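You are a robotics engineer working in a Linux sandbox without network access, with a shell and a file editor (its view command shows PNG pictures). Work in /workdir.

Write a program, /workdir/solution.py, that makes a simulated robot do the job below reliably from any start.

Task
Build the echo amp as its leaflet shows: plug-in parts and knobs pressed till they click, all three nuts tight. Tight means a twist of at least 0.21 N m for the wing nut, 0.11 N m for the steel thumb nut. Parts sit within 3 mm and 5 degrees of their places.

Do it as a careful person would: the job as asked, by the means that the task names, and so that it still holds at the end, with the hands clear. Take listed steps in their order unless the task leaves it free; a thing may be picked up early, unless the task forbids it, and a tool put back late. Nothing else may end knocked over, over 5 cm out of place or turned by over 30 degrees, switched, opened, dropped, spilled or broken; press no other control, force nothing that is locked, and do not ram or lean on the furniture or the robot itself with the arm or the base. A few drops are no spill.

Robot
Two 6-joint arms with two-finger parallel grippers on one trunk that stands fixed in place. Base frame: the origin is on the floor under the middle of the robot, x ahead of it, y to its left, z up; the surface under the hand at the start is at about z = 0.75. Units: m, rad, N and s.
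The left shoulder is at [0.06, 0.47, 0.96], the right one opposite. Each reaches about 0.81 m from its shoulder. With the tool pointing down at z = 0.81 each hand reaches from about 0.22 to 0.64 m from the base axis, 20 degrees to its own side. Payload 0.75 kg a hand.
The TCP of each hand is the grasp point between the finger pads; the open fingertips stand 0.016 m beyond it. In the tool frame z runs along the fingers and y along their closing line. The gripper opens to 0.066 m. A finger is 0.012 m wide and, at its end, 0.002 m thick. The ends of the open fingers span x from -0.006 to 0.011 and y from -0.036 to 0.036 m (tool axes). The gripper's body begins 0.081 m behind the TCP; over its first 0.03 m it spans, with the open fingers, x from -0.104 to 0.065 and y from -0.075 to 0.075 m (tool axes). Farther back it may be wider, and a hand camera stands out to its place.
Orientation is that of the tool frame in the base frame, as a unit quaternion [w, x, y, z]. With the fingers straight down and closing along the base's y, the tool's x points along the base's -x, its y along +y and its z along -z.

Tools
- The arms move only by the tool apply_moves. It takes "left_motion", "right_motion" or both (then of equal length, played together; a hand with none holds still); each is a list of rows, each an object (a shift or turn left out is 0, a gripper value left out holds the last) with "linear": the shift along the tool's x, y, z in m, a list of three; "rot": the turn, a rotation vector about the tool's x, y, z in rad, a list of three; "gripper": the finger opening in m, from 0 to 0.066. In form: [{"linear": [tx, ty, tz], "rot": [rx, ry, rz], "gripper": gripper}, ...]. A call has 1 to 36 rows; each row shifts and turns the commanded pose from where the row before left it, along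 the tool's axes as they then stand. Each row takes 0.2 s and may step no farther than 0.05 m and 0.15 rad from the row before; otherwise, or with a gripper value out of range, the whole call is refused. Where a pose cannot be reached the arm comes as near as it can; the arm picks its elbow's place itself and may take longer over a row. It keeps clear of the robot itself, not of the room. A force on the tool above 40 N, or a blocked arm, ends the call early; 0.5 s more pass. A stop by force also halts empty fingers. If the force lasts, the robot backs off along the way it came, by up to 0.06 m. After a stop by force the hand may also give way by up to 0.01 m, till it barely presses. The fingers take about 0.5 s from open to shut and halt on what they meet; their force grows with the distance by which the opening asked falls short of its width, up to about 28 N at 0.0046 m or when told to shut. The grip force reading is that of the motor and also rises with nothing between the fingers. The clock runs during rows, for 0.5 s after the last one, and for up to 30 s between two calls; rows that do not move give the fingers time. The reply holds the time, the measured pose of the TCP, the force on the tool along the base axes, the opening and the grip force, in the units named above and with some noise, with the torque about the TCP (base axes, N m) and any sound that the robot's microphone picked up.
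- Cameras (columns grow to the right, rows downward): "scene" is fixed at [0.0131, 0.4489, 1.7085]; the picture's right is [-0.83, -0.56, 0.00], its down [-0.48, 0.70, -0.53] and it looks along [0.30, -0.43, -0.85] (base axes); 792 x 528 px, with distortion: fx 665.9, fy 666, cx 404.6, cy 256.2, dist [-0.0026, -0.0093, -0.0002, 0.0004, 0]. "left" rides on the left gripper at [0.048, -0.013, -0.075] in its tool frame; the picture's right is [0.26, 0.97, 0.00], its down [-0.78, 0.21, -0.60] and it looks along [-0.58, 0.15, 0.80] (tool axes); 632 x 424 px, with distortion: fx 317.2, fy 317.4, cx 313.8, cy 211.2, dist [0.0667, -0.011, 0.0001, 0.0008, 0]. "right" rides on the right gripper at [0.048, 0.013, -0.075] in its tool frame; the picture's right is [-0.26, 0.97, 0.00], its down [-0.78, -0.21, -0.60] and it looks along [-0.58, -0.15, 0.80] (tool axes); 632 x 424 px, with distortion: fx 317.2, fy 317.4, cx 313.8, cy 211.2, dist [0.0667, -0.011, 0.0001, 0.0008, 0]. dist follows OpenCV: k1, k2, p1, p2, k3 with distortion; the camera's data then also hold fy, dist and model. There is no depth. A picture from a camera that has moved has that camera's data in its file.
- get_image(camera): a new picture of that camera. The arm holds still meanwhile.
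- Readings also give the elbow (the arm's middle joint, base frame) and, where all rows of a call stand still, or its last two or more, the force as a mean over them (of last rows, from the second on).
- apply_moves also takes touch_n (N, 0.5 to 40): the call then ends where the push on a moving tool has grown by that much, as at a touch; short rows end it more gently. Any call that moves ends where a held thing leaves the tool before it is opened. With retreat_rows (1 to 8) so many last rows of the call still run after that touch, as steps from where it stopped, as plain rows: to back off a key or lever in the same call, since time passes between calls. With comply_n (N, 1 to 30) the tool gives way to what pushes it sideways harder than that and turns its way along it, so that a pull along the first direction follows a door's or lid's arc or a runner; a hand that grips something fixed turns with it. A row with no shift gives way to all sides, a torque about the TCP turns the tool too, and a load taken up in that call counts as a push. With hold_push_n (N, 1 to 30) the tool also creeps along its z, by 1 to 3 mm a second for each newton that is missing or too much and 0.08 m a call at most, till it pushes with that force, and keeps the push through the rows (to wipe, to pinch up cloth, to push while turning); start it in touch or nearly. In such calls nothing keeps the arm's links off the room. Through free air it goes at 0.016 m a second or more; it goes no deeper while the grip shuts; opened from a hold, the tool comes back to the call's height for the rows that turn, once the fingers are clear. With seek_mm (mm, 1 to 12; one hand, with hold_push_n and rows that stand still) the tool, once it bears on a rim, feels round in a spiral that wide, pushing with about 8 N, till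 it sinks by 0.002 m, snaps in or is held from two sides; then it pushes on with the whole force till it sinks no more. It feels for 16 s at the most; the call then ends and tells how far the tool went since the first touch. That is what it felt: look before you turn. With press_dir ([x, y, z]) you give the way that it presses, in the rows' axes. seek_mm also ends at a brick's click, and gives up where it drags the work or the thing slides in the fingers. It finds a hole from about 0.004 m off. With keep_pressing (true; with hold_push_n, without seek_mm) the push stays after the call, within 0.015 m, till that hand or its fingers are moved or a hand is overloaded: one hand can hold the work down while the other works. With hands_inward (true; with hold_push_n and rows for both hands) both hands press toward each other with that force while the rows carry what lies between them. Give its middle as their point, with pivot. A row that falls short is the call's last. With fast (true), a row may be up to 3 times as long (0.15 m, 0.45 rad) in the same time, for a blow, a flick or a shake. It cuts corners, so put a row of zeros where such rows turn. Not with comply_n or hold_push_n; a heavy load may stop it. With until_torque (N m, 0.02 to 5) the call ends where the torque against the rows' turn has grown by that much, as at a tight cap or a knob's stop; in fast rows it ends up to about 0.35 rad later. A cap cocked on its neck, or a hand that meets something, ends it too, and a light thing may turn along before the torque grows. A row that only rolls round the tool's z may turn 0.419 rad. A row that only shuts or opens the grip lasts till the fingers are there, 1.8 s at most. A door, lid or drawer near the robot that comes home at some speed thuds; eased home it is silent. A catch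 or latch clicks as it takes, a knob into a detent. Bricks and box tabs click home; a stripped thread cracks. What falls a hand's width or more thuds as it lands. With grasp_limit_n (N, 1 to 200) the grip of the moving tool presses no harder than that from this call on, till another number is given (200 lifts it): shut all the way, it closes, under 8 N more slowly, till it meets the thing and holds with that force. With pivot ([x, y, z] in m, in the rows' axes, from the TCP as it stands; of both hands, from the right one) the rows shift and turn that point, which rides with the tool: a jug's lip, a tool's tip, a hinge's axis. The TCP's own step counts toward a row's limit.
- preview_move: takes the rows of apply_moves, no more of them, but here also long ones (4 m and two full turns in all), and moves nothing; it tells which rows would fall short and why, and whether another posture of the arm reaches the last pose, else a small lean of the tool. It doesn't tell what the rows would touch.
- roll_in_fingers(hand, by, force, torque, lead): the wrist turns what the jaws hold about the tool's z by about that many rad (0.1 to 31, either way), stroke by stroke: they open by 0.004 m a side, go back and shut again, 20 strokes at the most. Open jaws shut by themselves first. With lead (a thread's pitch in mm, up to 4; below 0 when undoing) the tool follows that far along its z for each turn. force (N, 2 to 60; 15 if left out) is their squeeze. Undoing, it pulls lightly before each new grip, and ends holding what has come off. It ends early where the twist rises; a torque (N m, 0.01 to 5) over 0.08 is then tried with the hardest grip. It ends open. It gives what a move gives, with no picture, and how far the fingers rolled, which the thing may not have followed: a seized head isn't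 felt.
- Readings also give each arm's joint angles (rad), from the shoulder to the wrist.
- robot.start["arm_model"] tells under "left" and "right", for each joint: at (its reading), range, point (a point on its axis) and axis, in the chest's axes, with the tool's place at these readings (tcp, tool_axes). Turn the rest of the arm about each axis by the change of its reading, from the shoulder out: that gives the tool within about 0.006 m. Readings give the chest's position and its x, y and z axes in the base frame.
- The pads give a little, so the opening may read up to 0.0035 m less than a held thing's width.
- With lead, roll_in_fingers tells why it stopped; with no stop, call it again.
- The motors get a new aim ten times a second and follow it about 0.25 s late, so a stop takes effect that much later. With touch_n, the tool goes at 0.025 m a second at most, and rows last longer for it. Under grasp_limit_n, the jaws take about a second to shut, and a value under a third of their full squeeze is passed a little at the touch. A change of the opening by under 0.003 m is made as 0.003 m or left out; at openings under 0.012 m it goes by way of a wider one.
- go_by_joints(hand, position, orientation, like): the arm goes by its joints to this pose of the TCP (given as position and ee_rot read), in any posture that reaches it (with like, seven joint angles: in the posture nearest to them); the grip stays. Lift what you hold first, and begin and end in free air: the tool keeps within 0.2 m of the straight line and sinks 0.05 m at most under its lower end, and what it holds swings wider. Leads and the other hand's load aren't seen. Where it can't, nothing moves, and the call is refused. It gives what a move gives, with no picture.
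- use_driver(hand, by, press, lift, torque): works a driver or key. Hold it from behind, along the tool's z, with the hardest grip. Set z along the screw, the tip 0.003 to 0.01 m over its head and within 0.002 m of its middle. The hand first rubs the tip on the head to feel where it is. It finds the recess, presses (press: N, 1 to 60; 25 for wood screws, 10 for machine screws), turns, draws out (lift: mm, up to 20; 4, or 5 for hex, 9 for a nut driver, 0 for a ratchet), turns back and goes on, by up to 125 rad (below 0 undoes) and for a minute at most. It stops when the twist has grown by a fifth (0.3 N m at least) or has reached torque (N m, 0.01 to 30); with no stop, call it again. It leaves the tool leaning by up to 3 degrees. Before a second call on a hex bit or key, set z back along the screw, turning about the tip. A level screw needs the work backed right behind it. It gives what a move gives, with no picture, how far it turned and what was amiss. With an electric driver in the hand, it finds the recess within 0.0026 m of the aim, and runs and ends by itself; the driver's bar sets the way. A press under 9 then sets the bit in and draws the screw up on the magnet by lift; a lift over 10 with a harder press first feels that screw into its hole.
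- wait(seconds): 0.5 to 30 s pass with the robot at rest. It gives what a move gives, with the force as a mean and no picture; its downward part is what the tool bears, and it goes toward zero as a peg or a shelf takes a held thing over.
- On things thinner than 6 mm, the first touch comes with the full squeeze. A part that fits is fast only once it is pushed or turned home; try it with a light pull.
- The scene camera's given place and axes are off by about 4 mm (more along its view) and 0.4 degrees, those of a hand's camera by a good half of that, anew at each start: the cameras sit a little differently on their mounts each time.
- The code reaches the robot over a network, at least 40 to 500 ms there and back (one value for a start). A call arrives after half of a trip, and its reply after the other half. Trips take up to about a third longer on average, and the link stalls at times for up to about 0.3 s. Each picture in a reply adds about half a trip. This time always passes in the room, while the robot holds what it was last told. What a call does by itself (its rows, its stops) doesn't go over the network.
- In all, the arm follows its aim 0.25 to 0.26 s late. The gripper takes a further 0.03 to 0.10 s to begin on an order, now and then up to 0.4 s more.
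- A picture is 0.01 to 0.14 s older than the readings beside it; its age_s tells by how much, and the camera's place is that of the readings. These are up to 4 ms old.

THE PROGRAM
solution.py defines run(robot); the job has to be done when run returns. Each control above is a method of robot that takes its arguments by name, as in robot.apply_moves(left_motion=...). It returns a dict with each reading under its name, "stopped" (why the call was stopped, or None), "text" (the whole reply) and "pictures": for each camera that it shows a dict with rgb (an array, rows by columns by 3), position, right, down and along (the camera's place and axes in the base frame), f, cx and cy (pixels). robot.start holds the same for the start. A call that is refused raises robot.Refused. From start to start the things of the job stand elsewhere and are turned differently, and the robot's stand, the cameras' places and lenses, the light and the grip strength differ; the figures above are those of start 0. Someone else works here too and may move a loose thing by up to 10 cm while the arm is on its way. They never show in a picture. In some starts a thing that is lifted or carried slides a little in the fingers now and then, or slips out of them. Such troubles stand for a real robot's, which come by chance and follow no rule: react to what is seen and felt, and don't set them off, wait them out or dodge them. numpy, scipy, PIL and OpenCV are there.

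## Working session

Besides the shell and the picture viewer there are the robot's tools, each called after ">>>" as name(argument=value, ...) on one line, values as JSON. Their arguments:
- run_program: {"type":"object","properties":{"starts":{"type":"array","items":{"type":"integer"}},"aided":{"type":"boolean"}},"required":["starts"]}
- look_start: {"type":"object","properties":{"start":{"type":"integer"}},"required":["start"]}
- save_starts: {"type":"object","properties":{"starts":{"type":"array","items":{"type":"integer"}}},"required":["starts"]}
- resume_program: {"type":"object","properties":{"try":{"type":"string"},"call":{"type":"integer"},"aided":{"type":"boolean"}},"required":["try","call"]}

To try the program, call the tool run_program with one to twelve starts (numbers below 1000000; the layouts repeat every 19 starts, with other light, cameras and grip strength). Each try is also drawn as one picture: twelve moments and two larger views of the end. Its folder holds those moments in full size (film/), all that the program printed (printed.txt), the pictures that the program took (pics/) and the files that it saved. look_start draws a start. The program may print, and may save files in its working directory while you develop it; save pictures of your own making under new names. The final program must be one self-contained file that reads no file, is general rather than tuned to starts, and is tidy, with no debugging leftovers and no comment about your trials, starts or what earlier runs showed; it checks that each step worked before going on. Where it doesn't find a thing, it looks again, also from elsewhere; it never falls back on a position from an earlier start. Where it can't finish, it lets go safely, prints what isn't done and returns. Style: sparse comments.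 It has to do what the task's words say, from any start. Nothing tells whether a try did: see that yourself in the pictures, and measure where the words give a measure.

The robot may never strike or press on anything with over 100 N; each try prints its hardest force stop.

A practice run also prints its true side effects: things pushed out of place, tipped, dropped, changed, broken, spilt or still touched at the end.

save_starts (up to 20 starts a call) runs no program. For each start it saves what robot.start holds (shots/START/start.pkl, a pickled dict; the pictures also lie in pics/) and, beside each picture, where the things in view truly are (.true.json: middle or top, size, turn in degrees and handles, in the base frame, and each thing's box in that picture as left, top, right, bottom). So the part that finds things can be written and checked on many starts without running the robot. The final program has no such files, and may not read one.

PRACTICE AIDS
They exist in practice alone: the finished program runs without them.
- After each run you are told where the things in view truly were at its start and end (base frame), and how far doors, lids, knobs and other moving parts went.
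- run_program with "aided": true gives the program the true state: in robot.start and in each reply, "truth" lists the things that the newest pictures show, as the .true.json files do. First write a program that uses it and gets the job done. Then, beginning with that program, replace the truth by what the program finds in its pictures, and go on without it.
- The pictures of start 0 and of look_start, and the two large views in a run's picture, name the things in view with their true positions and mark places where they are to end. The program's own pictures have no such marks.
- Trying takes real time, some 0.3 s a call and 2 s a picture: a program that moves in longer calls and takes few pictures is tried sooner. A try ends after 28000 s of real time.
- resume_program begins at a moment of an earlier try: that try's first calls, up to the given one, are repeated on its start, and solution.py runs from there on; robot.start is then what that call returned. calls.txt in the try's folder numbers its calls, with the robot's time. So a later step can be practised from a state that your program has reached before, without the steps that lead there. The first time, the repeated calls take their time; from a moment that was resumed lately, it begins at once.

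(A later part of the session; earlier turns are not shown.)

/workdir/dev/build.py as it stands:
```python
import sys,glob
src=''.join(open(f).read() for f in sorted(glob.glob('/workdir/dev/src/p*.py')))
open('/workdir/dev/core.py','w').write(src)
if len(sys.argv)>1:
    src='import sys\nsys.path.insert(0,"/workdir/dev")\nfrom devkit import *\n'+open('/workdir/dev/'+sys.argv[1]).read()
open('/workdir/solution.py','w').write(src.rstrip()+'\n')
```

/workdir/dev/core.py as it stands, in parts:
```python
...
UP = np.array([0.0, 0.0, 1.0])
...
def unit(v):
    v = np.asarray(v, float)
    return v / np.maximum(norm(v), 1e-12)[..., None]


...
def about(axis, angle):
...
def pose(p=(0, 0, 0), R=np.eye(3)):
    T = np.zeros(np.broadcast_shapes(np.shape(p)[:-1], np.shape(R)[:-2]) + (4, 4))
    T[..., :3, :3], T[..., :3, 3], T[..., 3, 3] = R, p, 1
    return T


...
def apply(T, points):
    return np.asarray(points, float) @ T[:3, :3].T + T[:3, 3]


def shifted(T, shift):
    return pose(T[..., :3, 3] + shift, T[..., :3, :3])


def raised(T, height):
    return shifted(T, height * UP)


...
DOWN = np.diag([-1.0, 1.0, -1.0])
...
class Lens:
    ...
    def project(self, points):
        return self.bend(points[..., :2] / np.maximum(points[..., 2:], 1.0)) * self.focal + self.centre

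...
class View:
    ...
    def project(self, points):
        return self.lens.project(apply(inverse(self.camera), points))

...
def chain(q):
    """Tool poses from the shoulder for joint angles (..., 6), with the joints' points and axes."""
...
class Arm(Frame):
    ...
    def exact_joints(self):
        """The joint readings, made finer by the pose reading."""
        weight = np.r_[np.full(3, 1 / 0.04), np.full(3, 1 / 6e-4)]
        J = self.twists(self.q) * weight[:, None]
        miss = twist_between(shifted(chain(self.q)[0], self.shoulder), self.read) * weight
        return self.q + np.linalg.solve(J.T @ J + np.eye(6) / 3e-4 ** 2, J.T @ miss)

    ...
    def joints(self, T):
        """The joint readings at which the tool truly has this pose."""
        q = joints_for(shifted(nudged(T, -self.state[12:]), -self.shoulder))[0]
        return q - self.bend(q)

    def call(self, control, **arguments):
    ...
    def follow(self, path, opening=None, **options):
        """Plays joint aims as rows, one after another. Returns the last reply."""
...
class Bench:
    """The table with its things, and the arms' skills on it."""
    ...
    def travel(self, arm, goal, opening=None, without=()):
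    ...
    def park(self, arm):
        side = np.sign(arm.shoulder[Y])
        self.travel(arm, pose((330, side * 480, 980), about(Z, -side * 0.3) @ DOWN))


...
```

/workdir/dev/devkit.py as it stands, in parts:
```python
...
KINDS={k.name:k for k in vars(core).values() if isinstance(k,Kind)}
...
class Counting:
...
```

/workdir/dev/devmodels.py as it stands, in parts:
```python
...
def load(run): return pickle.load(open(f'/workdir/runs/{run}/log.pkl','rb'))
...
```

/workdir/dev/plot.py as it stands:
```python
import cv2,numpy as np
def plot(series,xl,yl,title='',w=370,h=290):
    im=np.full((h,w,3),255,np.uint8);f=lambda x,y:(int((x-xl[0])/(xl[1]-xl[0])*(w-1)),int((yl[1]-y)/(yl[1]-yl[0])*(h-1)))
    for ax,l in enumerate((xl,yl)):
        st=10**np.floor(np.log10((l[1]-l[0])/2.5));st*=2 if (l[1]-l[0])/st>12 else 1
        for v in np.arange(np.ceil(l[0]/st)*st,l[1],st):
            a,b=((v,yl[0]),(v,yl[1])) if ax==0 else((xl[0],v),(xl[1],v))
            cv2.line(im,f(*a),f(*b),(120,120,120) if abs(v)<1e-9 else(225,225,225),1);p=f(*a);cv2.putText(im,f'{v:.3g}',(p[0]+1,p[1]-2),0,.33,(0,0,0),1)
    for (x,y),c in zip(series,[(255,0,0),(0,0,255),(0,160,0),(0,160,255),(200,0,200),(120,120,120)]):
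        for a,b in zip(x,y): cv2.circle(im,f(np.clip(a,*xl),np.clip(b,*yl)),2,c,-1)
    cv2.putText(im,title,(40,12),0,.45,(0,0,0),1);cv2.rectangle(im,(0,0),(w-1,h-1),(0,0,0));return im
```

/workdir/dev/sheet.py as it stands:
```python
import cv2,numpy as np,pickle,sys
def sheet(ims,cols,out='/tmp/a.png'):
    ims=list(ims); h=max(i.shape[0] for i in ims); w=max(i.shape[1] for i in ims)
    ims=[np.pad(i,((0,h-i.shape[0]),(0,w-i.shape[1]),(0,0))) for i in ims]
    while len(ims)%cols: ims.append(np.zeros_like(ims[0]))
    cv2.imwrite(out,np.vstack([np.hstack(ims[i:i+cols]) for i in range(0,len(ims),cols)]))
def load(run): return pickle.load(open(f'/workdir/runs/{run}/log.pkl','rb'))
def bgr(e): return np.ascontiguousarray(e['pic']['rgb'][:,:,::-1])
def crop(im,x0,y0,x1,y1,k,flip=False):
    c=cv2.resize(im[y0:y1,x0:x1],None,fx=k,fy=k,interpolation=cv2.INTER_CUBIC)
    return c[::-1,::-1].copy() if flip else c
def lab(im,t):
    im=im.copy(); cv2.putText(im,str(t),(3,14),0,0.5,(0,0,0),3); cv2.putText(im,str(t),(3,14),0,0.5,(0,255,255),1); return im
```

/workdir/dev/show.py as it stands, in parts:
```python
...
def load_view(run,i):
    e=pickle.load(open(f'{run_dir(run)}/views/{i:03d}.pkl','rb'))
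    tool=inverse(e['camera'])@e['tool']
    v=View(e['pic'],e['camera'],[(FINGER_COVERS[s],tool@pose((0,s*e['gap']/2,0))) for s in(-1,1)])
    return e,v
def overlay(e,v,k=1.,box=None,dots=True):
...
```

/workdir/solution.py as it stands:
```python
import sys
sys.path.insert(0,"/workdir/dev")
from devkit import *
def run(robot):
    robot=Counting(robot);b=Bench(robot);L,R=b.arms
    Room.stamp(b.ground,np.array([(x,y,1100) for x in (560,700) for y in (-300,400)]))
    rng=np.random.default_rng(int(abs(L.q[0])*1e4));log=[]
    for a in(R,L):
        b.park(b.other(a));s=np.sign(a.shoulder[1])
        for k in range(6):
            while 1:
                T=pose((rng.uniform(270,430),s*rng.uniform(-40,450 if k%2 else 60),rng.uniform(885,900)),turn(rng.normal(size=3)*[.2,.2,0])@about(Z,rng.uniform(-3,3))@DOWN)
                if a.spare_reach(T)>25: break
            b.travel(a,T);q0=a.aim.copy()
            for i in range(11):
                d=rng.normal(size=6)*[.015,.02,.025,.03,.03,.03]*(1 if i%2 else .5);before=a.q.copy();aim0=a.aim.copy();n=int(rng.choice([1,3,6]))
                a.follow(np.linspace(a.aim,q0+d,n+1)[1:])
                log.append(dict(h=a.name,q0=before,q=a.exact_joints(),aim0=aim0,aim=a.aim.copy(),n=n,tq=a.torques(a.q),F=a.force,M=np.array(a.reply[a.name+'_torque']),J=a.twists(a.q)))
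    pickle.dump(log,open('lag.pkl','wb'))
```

View /tmp/a.png

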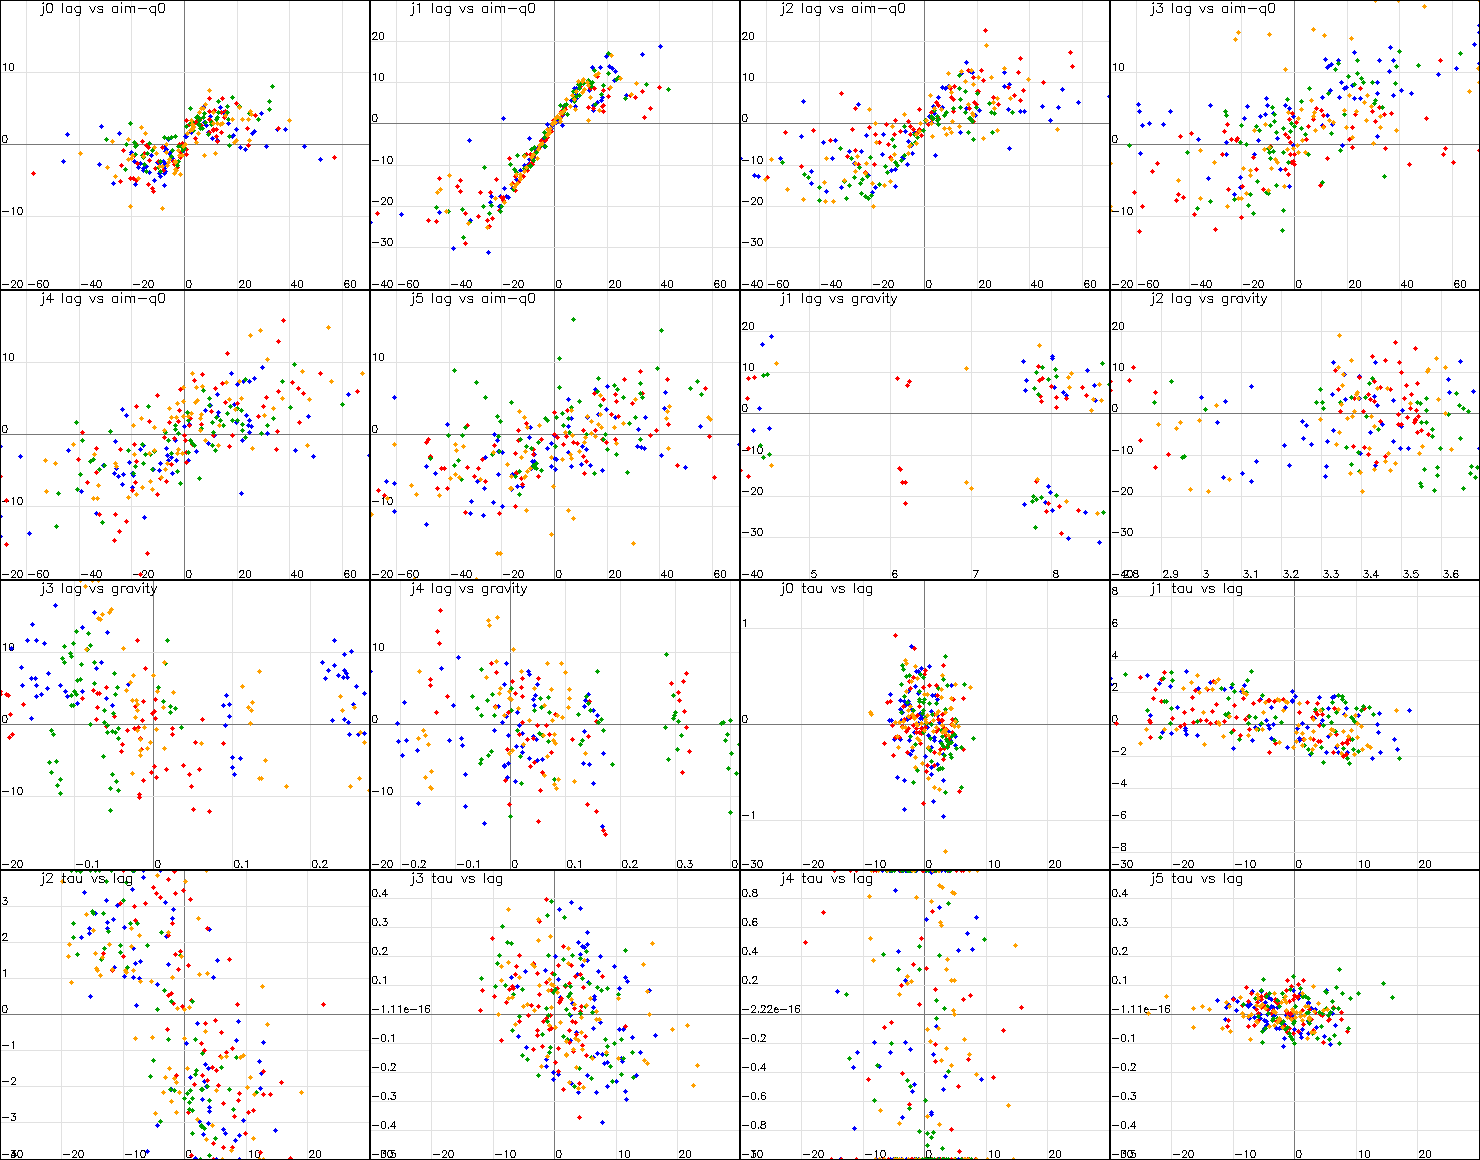

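```bash
cd /workdir; cat > /tmp/t.py <<'EOF'
import sys;sys.path.insert(0,'/workdir/dev')
import pickle,numpy as np
from plot import plot;from sheet import sheet
np.set_printoptions(precision=2,suppress=True,linewidth=170)
D=[(e,k*2+(e['h']=='left')) for k,r in enumerate(('013_start0','013_start19')) for e in pickle.load(open(f'/workdir/runs/{r}/lag.pkl','rb'))]
g=np.array([k for e,k in D]);A=lambda n:np.array([e[n] for e,k in D])
lag=(A('aim')-A('q'))*1e3;need=(A('aim')-A('q0'))*1e3;mv=(A('q')-A('q0'))*1e3;n=A('n');da=(A('aim')-A('aim0'))*1e3
P=np.arange(len(g))//11
lag2=lag.copy();need2=need.copy()
for j in range(6):
    X=np.c_[np.eye(P.max()+1)[P],np.tanh(need[:,j]/12),need[:,j]/30]
    c=np.linalg.lstsq(X,lag[:,j],rcond=None)[0];off=c[:-2];lag2[:,j]-=off[P];need2[:,j]-=off[P]
    r=lag[:,j]-X@c
    print(j,'off',off.round(0),c[-2:],'res',r.std().round(2),[r[n==k].std().round(2) for k in(1,3,6)])
    # cross coupling with other joints' moves
    for k in (1,3,6):
        s=n==k;cc=np.linalg.lstsq(da[s]/30,r[s],rcond=None)[0];print('    n',k,cc,(r[s]-da[s]/30@cc).std().round(2))
ims=[plot([(need2[n==k,j],lag2[n==k,j]) for k in (1,3,6)],(-70,70),(-40,30) if j in(1,2) else(-20,20),f'j{j} lag vs aim-q0',490,380) for j in range(6)]
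sheet(ims,3)
J=A('J').copy();J[:,:3]/=1000;F=A('F');M=A('M')
for name,pred in(('full',lambda J,t:np.linalg.solve(J.T,t)),('lin',lambda J,t:np.r_[np.linalg.pinv(J[:3].T)@t,np.linalg.pinv(J[3:].T)@t])):
    B=np.array([[pred(j,np.eye(6)[k]*l[k]*1e-3) for k in range(6)] for j,l in zip(J,lag2)])
    for sl,Y in((slice(0,3),F),(slice(3,6),M)):
        X=B[:,:,sl].transpose(0,2,1).reshape(-1,6);c=np.linalg.lstsq(X,Y.ravel(),rcond=None)[0];print(name,c,(Y.ravel()-X@c).std(),Y.std())
EOF
python3 /tmp/t.py
```

```text
0 off [-0.  0. -1. -0. -0.  1. -0.  1. -0.  0.  1. -0.  0.  3.  0.  1.  1.  3.  1. -0.  2. -3.  2.  0.] [ 5.39 -3.25] res 1.63 [np.float64(1.81), np.float64(1.58), np.float64(1.44)]
    n 1 [-0.12 -0.11  0.09 -0.2  -0.13  0.04] 1.77
    n 3 [-0.27 -0.24 -0.24 -0.48  0.2   0.15] 1.5
    n 6 [ 0.22 -0.03  0.17 -0.48  0.23  0.05] 1.32
1 off [-5. -4. -3. -1. -0.  3. -4. -3. -7. -3. -4. -1. -5.  0. -2. -2. -2.  0. -2. -5. -0.  1. -2. -1.] [10.52  4.14] res 3.21 [np.float64(3.14), np.float64(3.34), np.float64(3.13)]
    n 1 [ 0.18 -0.27 -0.16 -0.23  0.7  -0.31] 3.05
    n 3 [-0.24  0.48  0.36 -0.14 -0.01 -0.48] 3.25
    n 6 [ 0.47  1.39  0.31 -0.41  0.46  0.04] 2.92
2 off [ 3.  0. -2. -3. -1. -5.  6.  1.  5. -1.  2. -0.  0. -2. -5. -6. -5. -3.  4.  5. -6. -8. -2. -4.] [ 8.51 -0.6 ] res 3.56 [np.float64(3.75), np.float64(3.64), np.float64(3.25)]
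    n 1 [ 0.46  0.19  0.3  -0.58 -1.45 -0.3 ] 3.34
    n 3 [ 1.91  0.2   0.08  0.2  -0.31 -0.15] 3.5
    n 6 [ 0.18 -1.16 -0.19  0.51 -0.39 -0.17] 3.09
3 off [ 5.  6.  8.  4.  6. -2. -5.  2. -3. -2.  1.  3.  3. -4.  6.  4.  5. -2. -3.  2. -1. 16. -0.  3.] [2.63 1.11] res 2.39 [np.float64(2.16), np.float64(2.5), np.float64(2.52)]
    n 1 [-0.03  0.29 -0.27  0.19 -0.07  0.13] 2.12
    n 3 [ 0.82  0.17  0.29 -0.1  -0.13  0.48] 2.4
    n 6 [ 1.13  0.3  -0.06  0.07  0.26 -0.45] 2.4
4 off [-1. -2. -1. -2. -2.  1. -7. -0. -4.  1. -0.  6. -1.  1. -0.  0. -1. -3. -3. -3.  3.  5.  2.  2.] [3.4  1.16] res 3.15 [np.float64(3.49), np.float64(3.01), np.float64(2.84)]
    n 1 [-0.12 -0.05  0.39  0.34  1.51 -0.12] 3.17
    n 3 [ 0.19  0.03  0.91 -0.07 -0.68 -0.08] 2.74
    n 6 [-1.04  0.92  0.92 -0.42 -0.13  0.61] 2.51
5 off [ -3.  -3.  -4.  -2.  -3.   1.   2.  -1.  -2.  -1.  -1.  -5.  -1.   4.  -1.   0.   0.   6.  -0.  -1.  -1. -13.  -2.  -3.] [2.65 0.37] res 3.2 [np.float64(3.25), np.float64(3.0), np.float64(3.25)]
    n 1 [-0.07 -0.23  0.32 -0.19 -0.47  0.63] 3.11
    n 3 [ 0.37 -0.68 -0.61 -0.57  0.34 -0.14] 2.85
    n 6 [-0.97 -0.08  0.57 -0.52 -0.23 -0.01] 3.12
full [ -35.65 -128.56 -115.59  -29.42   69.11   24.48] 2.711858283837847 5.16865841818682
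full [  5.54   3.2    2.46 -10.1  -22.5    2.75] 0.11341487886745368 0.1485742790535633
lin [ -34.69 -162.18 -349.79  -20.22 -157.29    0.  ] 3.094272458769411 5.16865841818682
lin [ -5.55   5.39  -5.2  -14.29 -93.94  -5.86] 0.11325629050002874 0.1485742790535633
```

View /tmp/a.png

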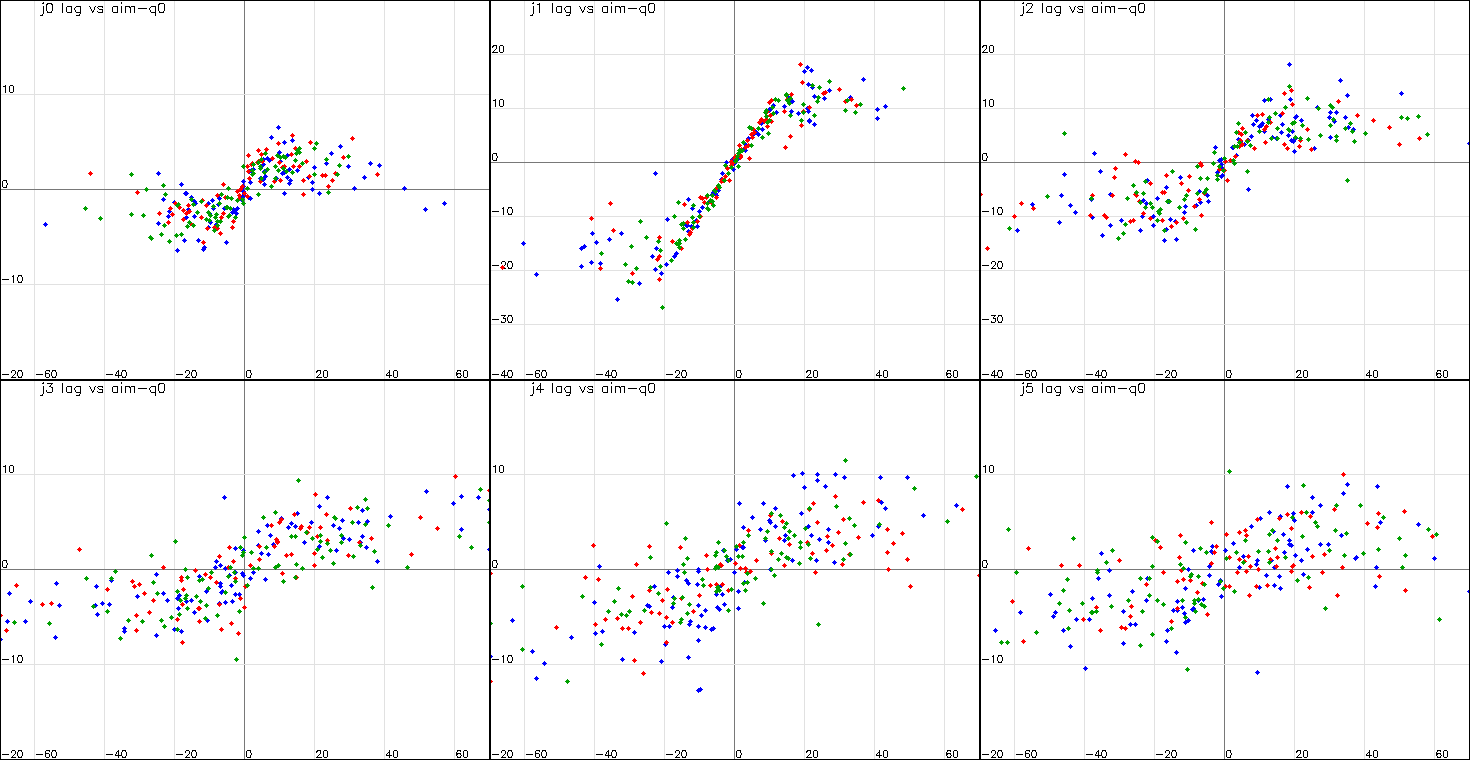

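```bash
cd /workdir/dev; cat > e4.py <<'EOF'
def gbj(a,q):
    T=shifted(chain(q)[0],a.shoulder);x,y,z,w=Rotation.from_matrix(T[:3,:3]).as_quat();a.aim=q.copy()
    return a.call('go_by_joints',hand=a.name,position=list(T[:3,3]/1000),orientation=[w,x,y,z])
def run(robot):
    robot=Counting(robot);b=Bench(robot);L,a=b.arms
    b.park(L);b.travel(a,pose((370,-60,900),DOWN))
    def seq(name,n,f):
        q0=a.exact_joints();a0=a.aim.copy();t0=a.reply['time'];out=[]
        for i in range(n): f(i);out.append((a.exact_joints()-q0-(a.aim-a0))*1e3)
        print(name,'lag0',((a0-q0)*1e3).round(1),'dt',round((a.reply['time']-t0)/n,2));print(np.array(out).T.round(1))
    e=np.eye(6)
    seq('still',5,lambda i:a.follow([a.aim]))
    seq('roll',12,lambda i:a.follow([a.aim+.02*e[5]]))
    seq('pitch',12,lambda i:a.follow([a.aim+.004*e[4]]))
    seq('pitch+still',12,lambda i:a.follow([a.aim+.004*e[4]]*4))
    seq('gbj pitch',12,lambda i:gbj(a,a.aim+.004*e[4]))
    seq('gbj roll',8,lambda i:gbj(a,a.aim+.02*e[5]))
    seq('gbj waist',12,lambda i:gbj(a,a.aim+.002*e[0]))
    seq('waist',12,lambda i:a.follow([a.aim+.002*e[0]]))
EOF
python3 build.py e4.py
```

```text
(no output)
```

>>> run_program(starts=[0])

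```text
start 0: the program ran to its end; ended at 87 s after 87 calls; force stops 0; side effects: none; picture: runs/014_start0/film.png
truly, at the start (base frame, m): amplifier chassis middle [0.466, -0.03, 0.786], turned -88.0 degrees; ring transformer middle [0.346, 0.15, 0.763], turned -51.0 degrees; clamp disc middle [0.307, -0.032, 0.754], turned -39.0 degrees; main board middle [0.513, -0.228, 0.764], turned -90.0 degrees; tone board middle [0.512, -0.314, 0.772], turned 0.0 degrees; amplifier hood middle [0.488, 0.214, 0.795], turned 89.0 degrees; wing nut middle [0.394, 0.392, 0.757], turned -120.0 degrees; capacitor middle [0.454, -0.504, 0.758], turned 93.0 degrees; capacitor middle [0.373, -0.202, 0.758], turned 28.0 degrees; heat sink middle [0.578, -0.266, 0.757], turned -21.0 degrees; relay middle [0.313, -0.348, 0.758], turned 6.0 degrees; blue player module middle [0.311, -0.207, 0.769], turned -108.0 degrees; red radio module middle [0.297, -0.25, 0.769], turned -108.0 degrees; flat fuse middle [0.597, -0.384, 0.753], turned 28.0 degrees; steel thumb nut middle [0.325, -0.513, 0.755], turned -107.0 degrees; steel thumb nut middle [0.387, -0.346, 0.755], turned -18.0 degrees
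truly, at the end (base frame, m): amplifier chassis middle [0.466, -0.03, 0.786], turned -88.0 degrees; ring transformer middle [0.346, 0.15, 0.763], turned -51.0 degrees; clamp disc middle [0.307, -0.032, 0.754], turned -39.0 degrees; main board middle [0.513, -0.228, 0.764], turned -90.0 degrees; tone board middle [0.512, -0.314, 0.772], turned 0.0 degrees; amplifier hood middle [0.488, 0.214, 0.795], turned 89.0 degrees; wing nut middle [0.394, 0.392, 0.757], turned -120.0 degrees; capacitor middle [0.454, -0.504, 0.758], turned 93.0 degrees; capacitor middle [0.373, -0.202, 0.758], turned 28.0 degrees; heat sink middle [0.578, -0.266, 0.757], turned -21.0 degrees; relay middle [0.313, -0.348, 0.758], turned 6.0 degrees; blue player module middle [0.311, -0.207, 0.769], turned -108.0 degrees; red radio module middle [0.297, -0.25, 0.769], turned -108.0 degrees; flat fuse middle [0.597, -0.384, 0.753], turned 28.0 degrees; steel thumb nut middle [0.325, -0.513, 0.755], turned -107.0 degrees; steel thumb nut middle [0.387, -0.346, 0.755], turned -18.0 degrees
1 -0.  -0.1  0.1 -0.3 -0.2 -0.2 -0.  -0.1 -0.1 -0. ]
 [ 0.1  0.2  1.5  1.9  1.7  1.8  2.1  2.1  2.3  2.7  2.7  2.1]
 [-0.2  0.  -2.5 -3.6 -2.8 -2.1 -3.2 -3.2 -0.5 -1.2 -1.2 -1.1]
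 [-0.   3.1  3.7  3.6  3.2  3.2  3.3  3.3  3.   3.   3.   3.4]
 [-3.3  0.1  8.8  5.5  0.7  7.   3.7 -0.3  3.5  0.3 -3.7  4.7]
 [ 2.   1.9  1.8  1.8  1.9  1.8  1.8  1.8  1.8  1.8  1.8  1.8]]
pitch+still lag0 [ 1.3 -1.8  2.   1.9 -2.2  2.4] dt 1.47
[[ 0.   0.   0.2  0.4  0.3  0.5  0.4  0.7  0.8  0.9  0.8  0.5]
 [ 0.4  0.5  0.4  0.4  0.4  0.7  1.   0.8  1.1  1.3  1.5  1.3]
 [-0.7 -0.7 -0.3 -0.3 -0.  -0.8 -1.3 -0.3 -4.9 -5.4 -5.3 -5.1]
 [-0.  -0.  -0.2 -0.4 -0.1 -0.4 -0.5 -1.3 -1.1 -1.2 -1.1 -1.3]
 [-2.9 -7.  -0.5 -4.5 -8.3  3.  -1.1 -8.2  5.4  1.3 -2.4  2.8]
 [-0.  -0.   0.1  0.1  0.1  0.2  0.2  0.2  7.   7.1  7.   7. ]]
gbj pitch lag0 [ 0.8 -3.1  7.1  3.2 -5.  -4.6] dt 0.87
[[  1.    0.3   0.3   0.2   0.4   0.1   0.1   0.1   0.3   0.1   0.5   0.2]
 [  0.    3.6   5.    5.2   5.1   5.2   5.7   5.3   5.4   6.1   6.2   6. ]
 [ 12.1  12.3  11.7  11.9  13.   13.1  12.6  13.3  14.1  13.6  14.5  14.4]
 [  0.5   5.3   5.1   5.1   5.1   5.    5.1   5.2   4.9   5.1   4.8   5. ]
 [ -8.1 -11.9  -4.8  -8.8 -10.6  -9.4 -10.2 -11.4 -13.6 -12.5 -11.5  -5.5]
 [ -5.8  -5.7  -5.7  -5.7  -6.1  -5.7  -5.8  -5.7  -5.7  -5.7  -6.   -6.1]]
gbj roll lag0 [ 0.5 -9.2 -7.3 -1.8  0.5  1.4] dt 0.89
[[-0.1  0.4  0.3  0.3  0.4  0.4  0.3  0.3]
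 [ 0.1  0.5  0.7  1.   0.9  1.1  1.1  1.2]
 [ 0.2 -0.5 -0.5 -0.6 -0.5 -0.5 -0.6 -0.7]
 [-0.1 -1.9 -1.7 -1.5 -1.7 -1.8 -2.  -1.8]
 [-0.1  0.2  0.3  0.4  0.3  0.1  0.1  0.3]
 [-2.  -5.8 -1.7 -4.5 -4.  -1.1 -5.   1. ]]
gbj waist lag0 [  0.3 -10.4  -6.6  -0.    0.3   0.4] dt 0.86
[[-2.1 -3.7 -4.8 -3.2 -4.5 -2.9 -3.9 -3.4 -4.8 -4.3 -5.3 -4.5]
 [ 0.1  0.6  0.8  0.6  0.7  0.6  0.8  1.3  1.3  1.3  1.5  1.2]
 [ 0.2  0.6  0.6 -0.1  0.   1.   0.9  0.7  0.7  0.9  1.   1.1]
 [-0.  -0.3 -0.5 -0.4 -0.4 -0.1  0.   0.4  1.6  1.9  1.5  1.6]
 [ 0.  -0.2 -0.2 -0.5 -0.5 -0.7 -0.6 -0.2 -0.2 -0.9 -1.  -0.9]
 [ 2.  -1.9 -1.7 -1.4 -1.7  0.2 -3.6 -3.9 -3.8 -1.7 -4.8 -5. ]]
waist lag0 [  4.8 -11.6  -7.7  -1.6   1.2   5.4] dt 0.86
[[-1.8  2.   0.2 -1.6  1.7 -0.2 -1.2  0.8 -0.4 -1.4 -2.6 -2. ]
 [ 0.   0.2  0.3  0.5  0.5  0.7  0.8  0.5  0.4  0.6  0.6  0.7]
 [-0.  -0.4 -0.4 -0.3  0.1  0.2  0.2  1.6  1.7  1.3  1.3  1.2]
 [ 0.1  0.3  0.   0.5  0.3  0.3  0.4  0.4  0.6  0.2  0.6  1.3]
 [-0.  -0.3 -0.4 -0.4 -0.2 -0.2 -0.3 -0.7 -0.6 -1.  -1.  -1. ]
 [ 0.   3.2  3.2  0.4  0.2  0.3  1.3  3.2  0.1 -0.   0.1  0.2]]
```

```bash
cd /workdir; cut -c1-200 runs/014_start0/printed.txt | awk '!/^    #/ || c++<2'
```

```text
still lag0 [  1.4  11.8 -14.9   2.   -2.9   3.3] dt 0.84
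[[-0.   0.  -0.1 -0.  -0. ]
 [-0.   0.6  0.6  0.7  1.4]
 [-0.3 -1.4 -1.6 -1.8 -2.9]
 [-0.   0.   0.2 -0.1 -0.1]
 [-0.2 -0.  -0.3 -0.7 -0.3]
 [-0.   0.  -0.   0.  -0. ]]
roll lag0 [  1.4  10.4 -12.    2.1  -2.6   3.3] dt 0.87
[[ -0.5   0.3   0.1   0.4   0.   -0.1  -0.1   0.2  -0.4  -0.1  -0.1   0.1]
 [  0.6   2.2   3.2   3.4   8.5   9.1   9.3   9.8   9.8   9.9  10.1  10.1]
 [ -0.1  -0.4  -2.   -2.5 -11.1 -12.2 -12.2 -12.6 -12.7 -12.9 -12.9 -12.8]
 [ -0.1  -1.2  -0.    0.1  -0.4  -1.1  -0.3  -3.2  -1.2  -1.   -0.2  -3.2]
 [ -7.2  -5.1  -4.5  -4.1   2.1  -5.2  -5.3  -4.9  -5.1  -5.2  -5.3  -5.1]
 [  2.3   1.7  -4.    0.1   2.8  -1.9  -2.   -1.    3.2  -2.7   3.3  -0.9]]
pitch lag0 [1.3 0.3 0.8 5.3 2.6 4.2] dt 0.86
[[-0.1  0.1 -0.  -0.1  0.1 -0.3 -0.2 -0.2 -0.  -0.1 -0.1 -0. ]
 [ 0.1  0.2  1.5  1.9  1.7  1.8  2.1  2.1  2.3  2.7  2.7  2.1]
 [-0.2  0.  -2.5 -3.6 -2.8 -2.1 -3.2 -3.2 -0.5 -1.2 -1.2 -1.1]
 [-0.   3.1  3.7  3.6  3.2  3.2  3.3  3.3  3.   3.   3.   3.4]
 [-3.3  0.1  8.8  5.5  0.7  7.   3.7 -0.3  3.5  0.3 -3.7  4.7]
 [ 2.   1.9  1.8  1.8  1.9  1.8  1.8  1.8  1.8  1.8  1.8  1.8]]
pitch+still lag0 [ 1.3 -1.8  2.   1.9 -2.2  2.4] dt 1.47
[[ 0.   0.   0.2  0.4  0.3  0.5  0.4  0.7  0.8  0.9  0.8  0.5]
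 [ 0.4  0.5  0.4  0.4  0.4  0.7  1.   0.8  1.1  1.3  1.5  1.3]
 [-0.7 -0.7 -0.3 -0.3 -0.  -0.8 -1.3 -0.3 -4.9 -5.4 -5.3 -5.1]
 [-0.  -0.  -0.2 -0.4 -0.1 -0.4 -0.5 -1.3 -1.1 -1.2 -1.1 -1.3]
 [-2.9 -7.  -0.5 -4.5 -8.3  3.  -1.1 -8.2  5.4  1.3 -2.4  2.8]
 [-0.  -0.   0.1  0.1  0.1  0.2  0.2  0.2  7.   7.1  7.   7. ]]
gbj pitch lag0 [ 0.8 -3.1  7.1  3.2 -5.  -4.6] dt 0.87
[[  1.    0.3   0.3   0.2   0.4   0.1   0.1   0.1   0.3   0.1   0.5   0.2]
 [  0.    3.6   5.    5.2   5.1   5.2   5.7   5.3   5.4   6.1   6.2   6. ]
 [ 12.1  12.3  11.7  11.9  13.   13.1  12.6  13.3  14.1  13.6  14.5  14.4]
 [  0.5   5.3   5.1   5.1   5.1   5.    5.1   5.2   4.9   5.1   4.8   5. ]
 [ -8.1 -11.9  -4.8  -8.8 -10.6  -9.4 -10.2 -11.4 -13.6 -12.5 -11.5  -5.5]
 [ -5.8  -5.7  -5.7  -5.7  -6.1  -5.7  -5.8  -5.7  -5.7  -5.7  -6.   -6.1]]
gbj roll lag0 [ 0.5 -9.2 -7.3 -1.8  0.5  1.4] dt 0.89
[[-0.1  0.4  0.3  0.3  0.4  0.4  0.3  0.3]
 [ 0.1  0.5  0.7  1.   0.9  1.1  1.1  1.2]
 [ 0.2 -0.5 -0.5 -0.6 -0.5 -0.5 -0.6 -0.7]
 [-0.1 -1.9 -1.7 -1.5 -1.7 -1.8 -2.  -1.8]
 [-0.1  0.2  0.3  0.4  0.3  0.1  0.1  0.3]
 [-2.  -5.8 -1.7 -4.5 -4.  -1.1 -5.   1. ]]
gbj waist lag0 [  0.3 -10.4  -6.6  -0.    0.3   0.4] dt 0.86
[[-2.1 -3.7 -4.8 -3.2 -4.5 -2.9 -3.9 -3.4 -4.8 -4.3 -5.3 -4.5]
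 [ 0.1  0.6  0.8  0.6  0.7  0.6  0.8  1.3  1.3  1.3  1.5  1.2]
 [ 0.2  0.6  0.6 -0.1  0.   1.   0.9  0.7  0.7  0.9  1.   1.1]
 [-0.  -0.3 -0.5 -0.4 -0.4 -0.1  0.   0.4  1.6  1.9  1.5  1.6]
 [ 0.  -0.2 -0.2 -0.5 -0.5 -0.7 -0.6 -0.2 -0.2 -0.9 -1.  -0.9]
 [ 2.  -1.9 -1.7 -1.4 -1.7  0.2 -3.6 -3.9 -3.8 -1.7 -4.8 -5. ]]
waist lag0 [  4.8 -11.6  -7.7  -1.6   1.2   5.4] dt 0.86
[[-1.8  2.   0.2 -1.6  1.7 -0.2 -1.2  0.8 -0.4 -1.4 -2.6 -2. ]
 [ 0.   0.2  0.3  0.5  0.5  0.7  0.8  0.5  0.4  0.6  0.6  0.7]
 [-0.  -0.4 -0.4 -0.3  0.1  0.2  0.2  1.6  1.7  1.3  1.3  1.2]
 [ 0.1  0.3  0.   0.5  0.3  0.3  0.4  0.4  0.6  0.2  0.6  1.3]
 [-0.  -0.3 -0.4 -0.4 -0.2 -0.2 -0.3 -0.7 -0.6 -1.  -1.  -1. ]
 [ 0.   3.2  3.2  0.4  0.2  0.3  1.3  3.2  0.1 -0.   0.1  0.2]]
```

```bash
cd /workdir/dev; cat > e4.py <<'EOF'
def gbj(a,q,like=False):
    T=shifted(chain(q)[0],a.shoulder);x,y,z,w=Rotation.from_matrix(T[:3,:3]).as_quat();a.aim=q.copy()
    k=dict(like=np.insert(q*a.signs,2,0).tolist()) if like else {}
    return a.call('go_by_joints',hand=a.name,position=list(T[:3,3]/1000),orientation=[w,x,y,z],**k)
def run(robot):
    robot=Counting(robot);b=Bench(robot);L,a=b.arms
    b.park(L);b.travel(a,pose((370,-60,900),DOWN));e=np.eye(6)
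    T=pose((350,-60,830),DOWN);q=a.joints(T);up=a.joints(raised(T,25));rad=unit((T[:3,3]-a.shoulder)*(1,1,0));B=np.array([rad,np.cross(UP,rad),UP])
    r=gbj(a,up);print(r['text'][-300:])
    def seq(name,n,f):
        t0=a.reply['time'];out=[];P=[]
        for i in range(n): f(i);out.append((a.aim-a.exact_joints())*1e3);P.append(B@(a.place-T[:3,3]))
        print(name,'dt',round((a.reply['time']-t0)/n,2),'lag',np.mean(out,0).round(1),'sd',np.std(out,0).round(1),'pos',np.mean(P,0).round(1),'sd',np.std(P,0).round(2))
        return np.array(out)
    seq('gbj down',14,lambda i:(gbj(a,up),gbj(a,q)))
    seq('gbj like down',14,lambda i:(gbj(a,up,1),gbj(a,q,1)))
    seq('gbj same',6,lambda i:gbj(a,q,1))
    seq('rows down',14,lambda i:(a.follow([up]),a.follow([q])))
    seq('gbj shoulder',14,lambda i:(gbj(a,q-.05*e[1],1),gbj(a,q,1)))
    seq('gbj all',14,lambda i:(gbj(a,q-np.array([.015,.05,.03,.03,.03,.03]),1),gbj(a,q,1)))
    print(seq('gbj pitch',14,lambda i:(gbj(a,q-.02*e[4]-.02*e[3],1),gbj(a,q,1))).T.round(1))
    t=a.reply['time'];gbj(a,a.joints(raised(T,100)),1);print(a.reply['time']-t)
    t=a.reply['time'];gbj(a,a.joints(pose((330,-400,950),about(Z,2)@DOWN)),1);print(a.reply['time']-t,(a.aim-a.exact_joints())*1e3)
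EOF
python3 build.py e4.py
```

```text
(no output)
```

>>> run_program(starts=[0])

```text
start 0: the program ran to its end; ended at 169 s after 179 calls; force stops 0; side effects: none; picture: runs/015_start0/film.png
truly, at the start (base frame, m): amplifier chassis middle [0.466, -0.03, 0.786], turned -88.0 degrees; ring transformer middle [0.346, 0.15, 0.763], turned -51.0 degrees; clamp disc middle [0.307, -0.032, 0.754], turned -39.0 degrees; main board middle [0.513, -0.228, 0.764], turned -90.0 degrees; tone board middle [0.512, -0.314, 0.772], turned 0.0 degrees; amplifier hood middle [0.488, 0.214, 0.795], turned 89.0 degrees; wing nut middle [0.394, 0.392, 0.757], turned -120.0 degrees; capacitor middle [0.454, -0.504, 0.758], turned 93.0 degrees; capacitor middle [0.373, -0.202, 0.758], turned 28.0 degrees; heat sink middle [0.578, -0.266, 0.757], turned -21.0 degrees; relay middle [0.313, -0.348, 0.758], turned 6.0 degrees; blue player module middle [0.311, -0.207, 0.769], turned -108.0 degrees; red radio module middle [0.297, -0.25, 0.769], turned -108.0 degrees; flat fuse middle [0.597, -0.384, 0.753], turned 28.0 degrees; steel thumb nut middle [0.325, -0.513, 0.755], turned -107.0 degrees; steel thumb nut middle [0.387, -0.346, 0.755], turned -18.0 degrees
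truly, at the end (base frame, m): amplifier chassis middle [0.466, -0.03, 0.786], turned -88.0 degrees; ring transformer middle [0.346, 0.15, 0.763], turned -51.0 degrees; clamp disc middle [0.307, -0.032, 0.754], turned -39.0 degrees; main board middle [0.513, -0.228, 0.764], turned -90.0 degrees; tone board middle [0.512, -0.314, 0.772], turned 0.0 degrees; amplifier hood middle [0.488, 0.214, 0.795], turned 89.0 degrees; wing nut middle [0.394, 0.392, 0.757], turned -120.0 degrees; capacitor middle [0.454, -0.504, 0.758], turned 93.0 degrees; capacitor middle [0.373, -0.202, 0.758], turned 28.0 degrees; heat sink middle [0.578, -0.266, 0.757], turned -21.0 degrees; relay middle [0.313, -0.348, 0.758], turned 6.0 degrees; blue player module middle [0.311, -0.207, 0.769], turned -108.0 degrees; red radio module middle [0.297, -0.25, 0.769], turned -108.0 degrees; flat fuse middle [0.597, -0.384, 0.753], turned 28.0 degrees; steel thumb nut middle [0.325, -0.513, 0.755], turned -107.0 degrees; steel thumb nut middle [0.387, -0.346, 0.755], turned -18.0 degrees
.2, 3.7]
right_torque: [-0.17, 0.09, 0.0]
right_finger_gap: 0.066
right_gripper_force: 0.1
right_joint angles: [0.953, 0.634, 0.0, 1.326, 0.002, 1.192, 0.948]
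right_elbow: [0.1912, -0.286, 1.166]
chest position: [-0.0001, -0.0001, 0.96]
chest axes: [[1.0, 0.0, 0.0], [0.0, 1.0, 0.0], [0.0, 0.0, 1.0]]
gbj down dt 1.86 lag [ 1.1 -6.7  3.7 -1.7 -7.6  6.1] sd [0.2 1.1 1.3 0.2 0.7 0. ] pos [-1.2 -0.3 -2.4] sd [0.24 0.1  0.3 ]
gbj like down dt 1.86 lag [ 1.  -6.4  2.5 -1.9 -6.8  5.8] sd [0.2 0.9 1.5 0.1 0.9 0.1] pos [-1.4 -0.2 -2.5] sd [0.27 0.1  0.22]
gbj same dt 0.87 lag [ 0.9 -7.7 -1.4 -1.9 -4.2  5.7] sd [0.1 0.3 0.5 0.1 0.2 0. ] pos [-2.3 -0.1 -4.2] sd [0.14 0.04 0.26]
rows down dt 1.71 lag [ 2.3 -7.   1.3 -2.  -5.   5.1] sd [2.  5.6 8.4 0.1 4.  2.3] pos [-1.5 -0.8 -3.2] sd [1.45 1.01 1.13]
gbj shoulder dt 1.85 lag [ 0.8 -4.7 -6.3 -1.3  0.1  0.8] sd [0.3 1.4 0.6 1.  2.  2. ] pos [-2.7 -0.2 -4. ] sd [0.62 0.2  0.7 ]
gbj all dt 1.84 lag [ 1.9 -5.8  1.5  2.3  2.7  4.3] sd [1.1 1.6 2.6 2.1 2.9 3.6] pos [ 0.3 -1.4 -2.5] sd [0.37 0.25 0.3 ]
gbj pitch dt 1.76 lag [  0.9 -11.2  -5.1   3.    3.    0.1] sd [0.7 0.8 1.9 2.6 3.4 2.6] pos [-2.6 -1.  -7. ] sd [0.72 0.59 0.83]
[[  1.8   2.    2.    2.3   0.7   0.3   0.1   0.7   0.2   0.5   0.4   0.8   0.7   0.4]
 [-10.3 -10.  -10.  -10.1 -10.6 -11.  -11.3 -11.6 -11.6 -11.6 -11.7 -11.6 -12.3 -12.7]
 [  1.   -3.3  -4.8  -5.4  -5.1  -5.1  -5.2  -6.3  -6.1  -6.5  -6.1  -6.5  -6.3  -6. ]
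 [  4.5   3.2   1.7   0.4   6.9   1.7   1.8   6.9  -0.2   7.    2.1   5.3  -1.5   1.9]
 [ -2.6   6.2   2.6  -2.6   1.4   6.4   1.6   2.4   2.6   1.2   1.4   6.3   6.5   9.3]
 [ -1.1  -0.9   2.    4.2  -3.1  -1.1  -1.2  -1.1  -0.2  -1.2   0.   -3.    6.4   2.1]]
1.200000000000017
2.799999999999983 [ -6.31 -21.67   4.     1.39  -4.75  -8.7 ]
```

```bash
cd /workdir
cat > /tmp/t.py <<'EOF'
import sys;sys.path.insert(0,'/workdir/dev')
from show import *
def around(run,i,name,r=60,k=4,dots=True,j=0):
    e,v=load_view(run,i);T=[T for n,T,_ in e['things'] if n==name][j];u=v.project(apply(T,KINDS[name].shape.middle)).astype(int)
    x0=np.clip(u[0]-r,0,632-2*r);y0=np.clip(u[1]-r,0,424-2*r)
    return lab(overlay(e,v,k,(x0,y0,x0+2*r,y0+2*r),dots),f'{run}/{i}')
if __name__=='__main__':
    sheet([around(12,9,'clamp disc',80,3),around(12,10,'clamp disc',80,3),around(12,2,'ring transformer',80,3),around(12,8,'ring transformer',80,3),around(12,17,'wing nut',60,4),around(12,20,'wing nut',60,4)],3)
EOF
cp /tmp/t.py dev/around.py; python3 /tmp/t.py
```

```text
(no output)
```

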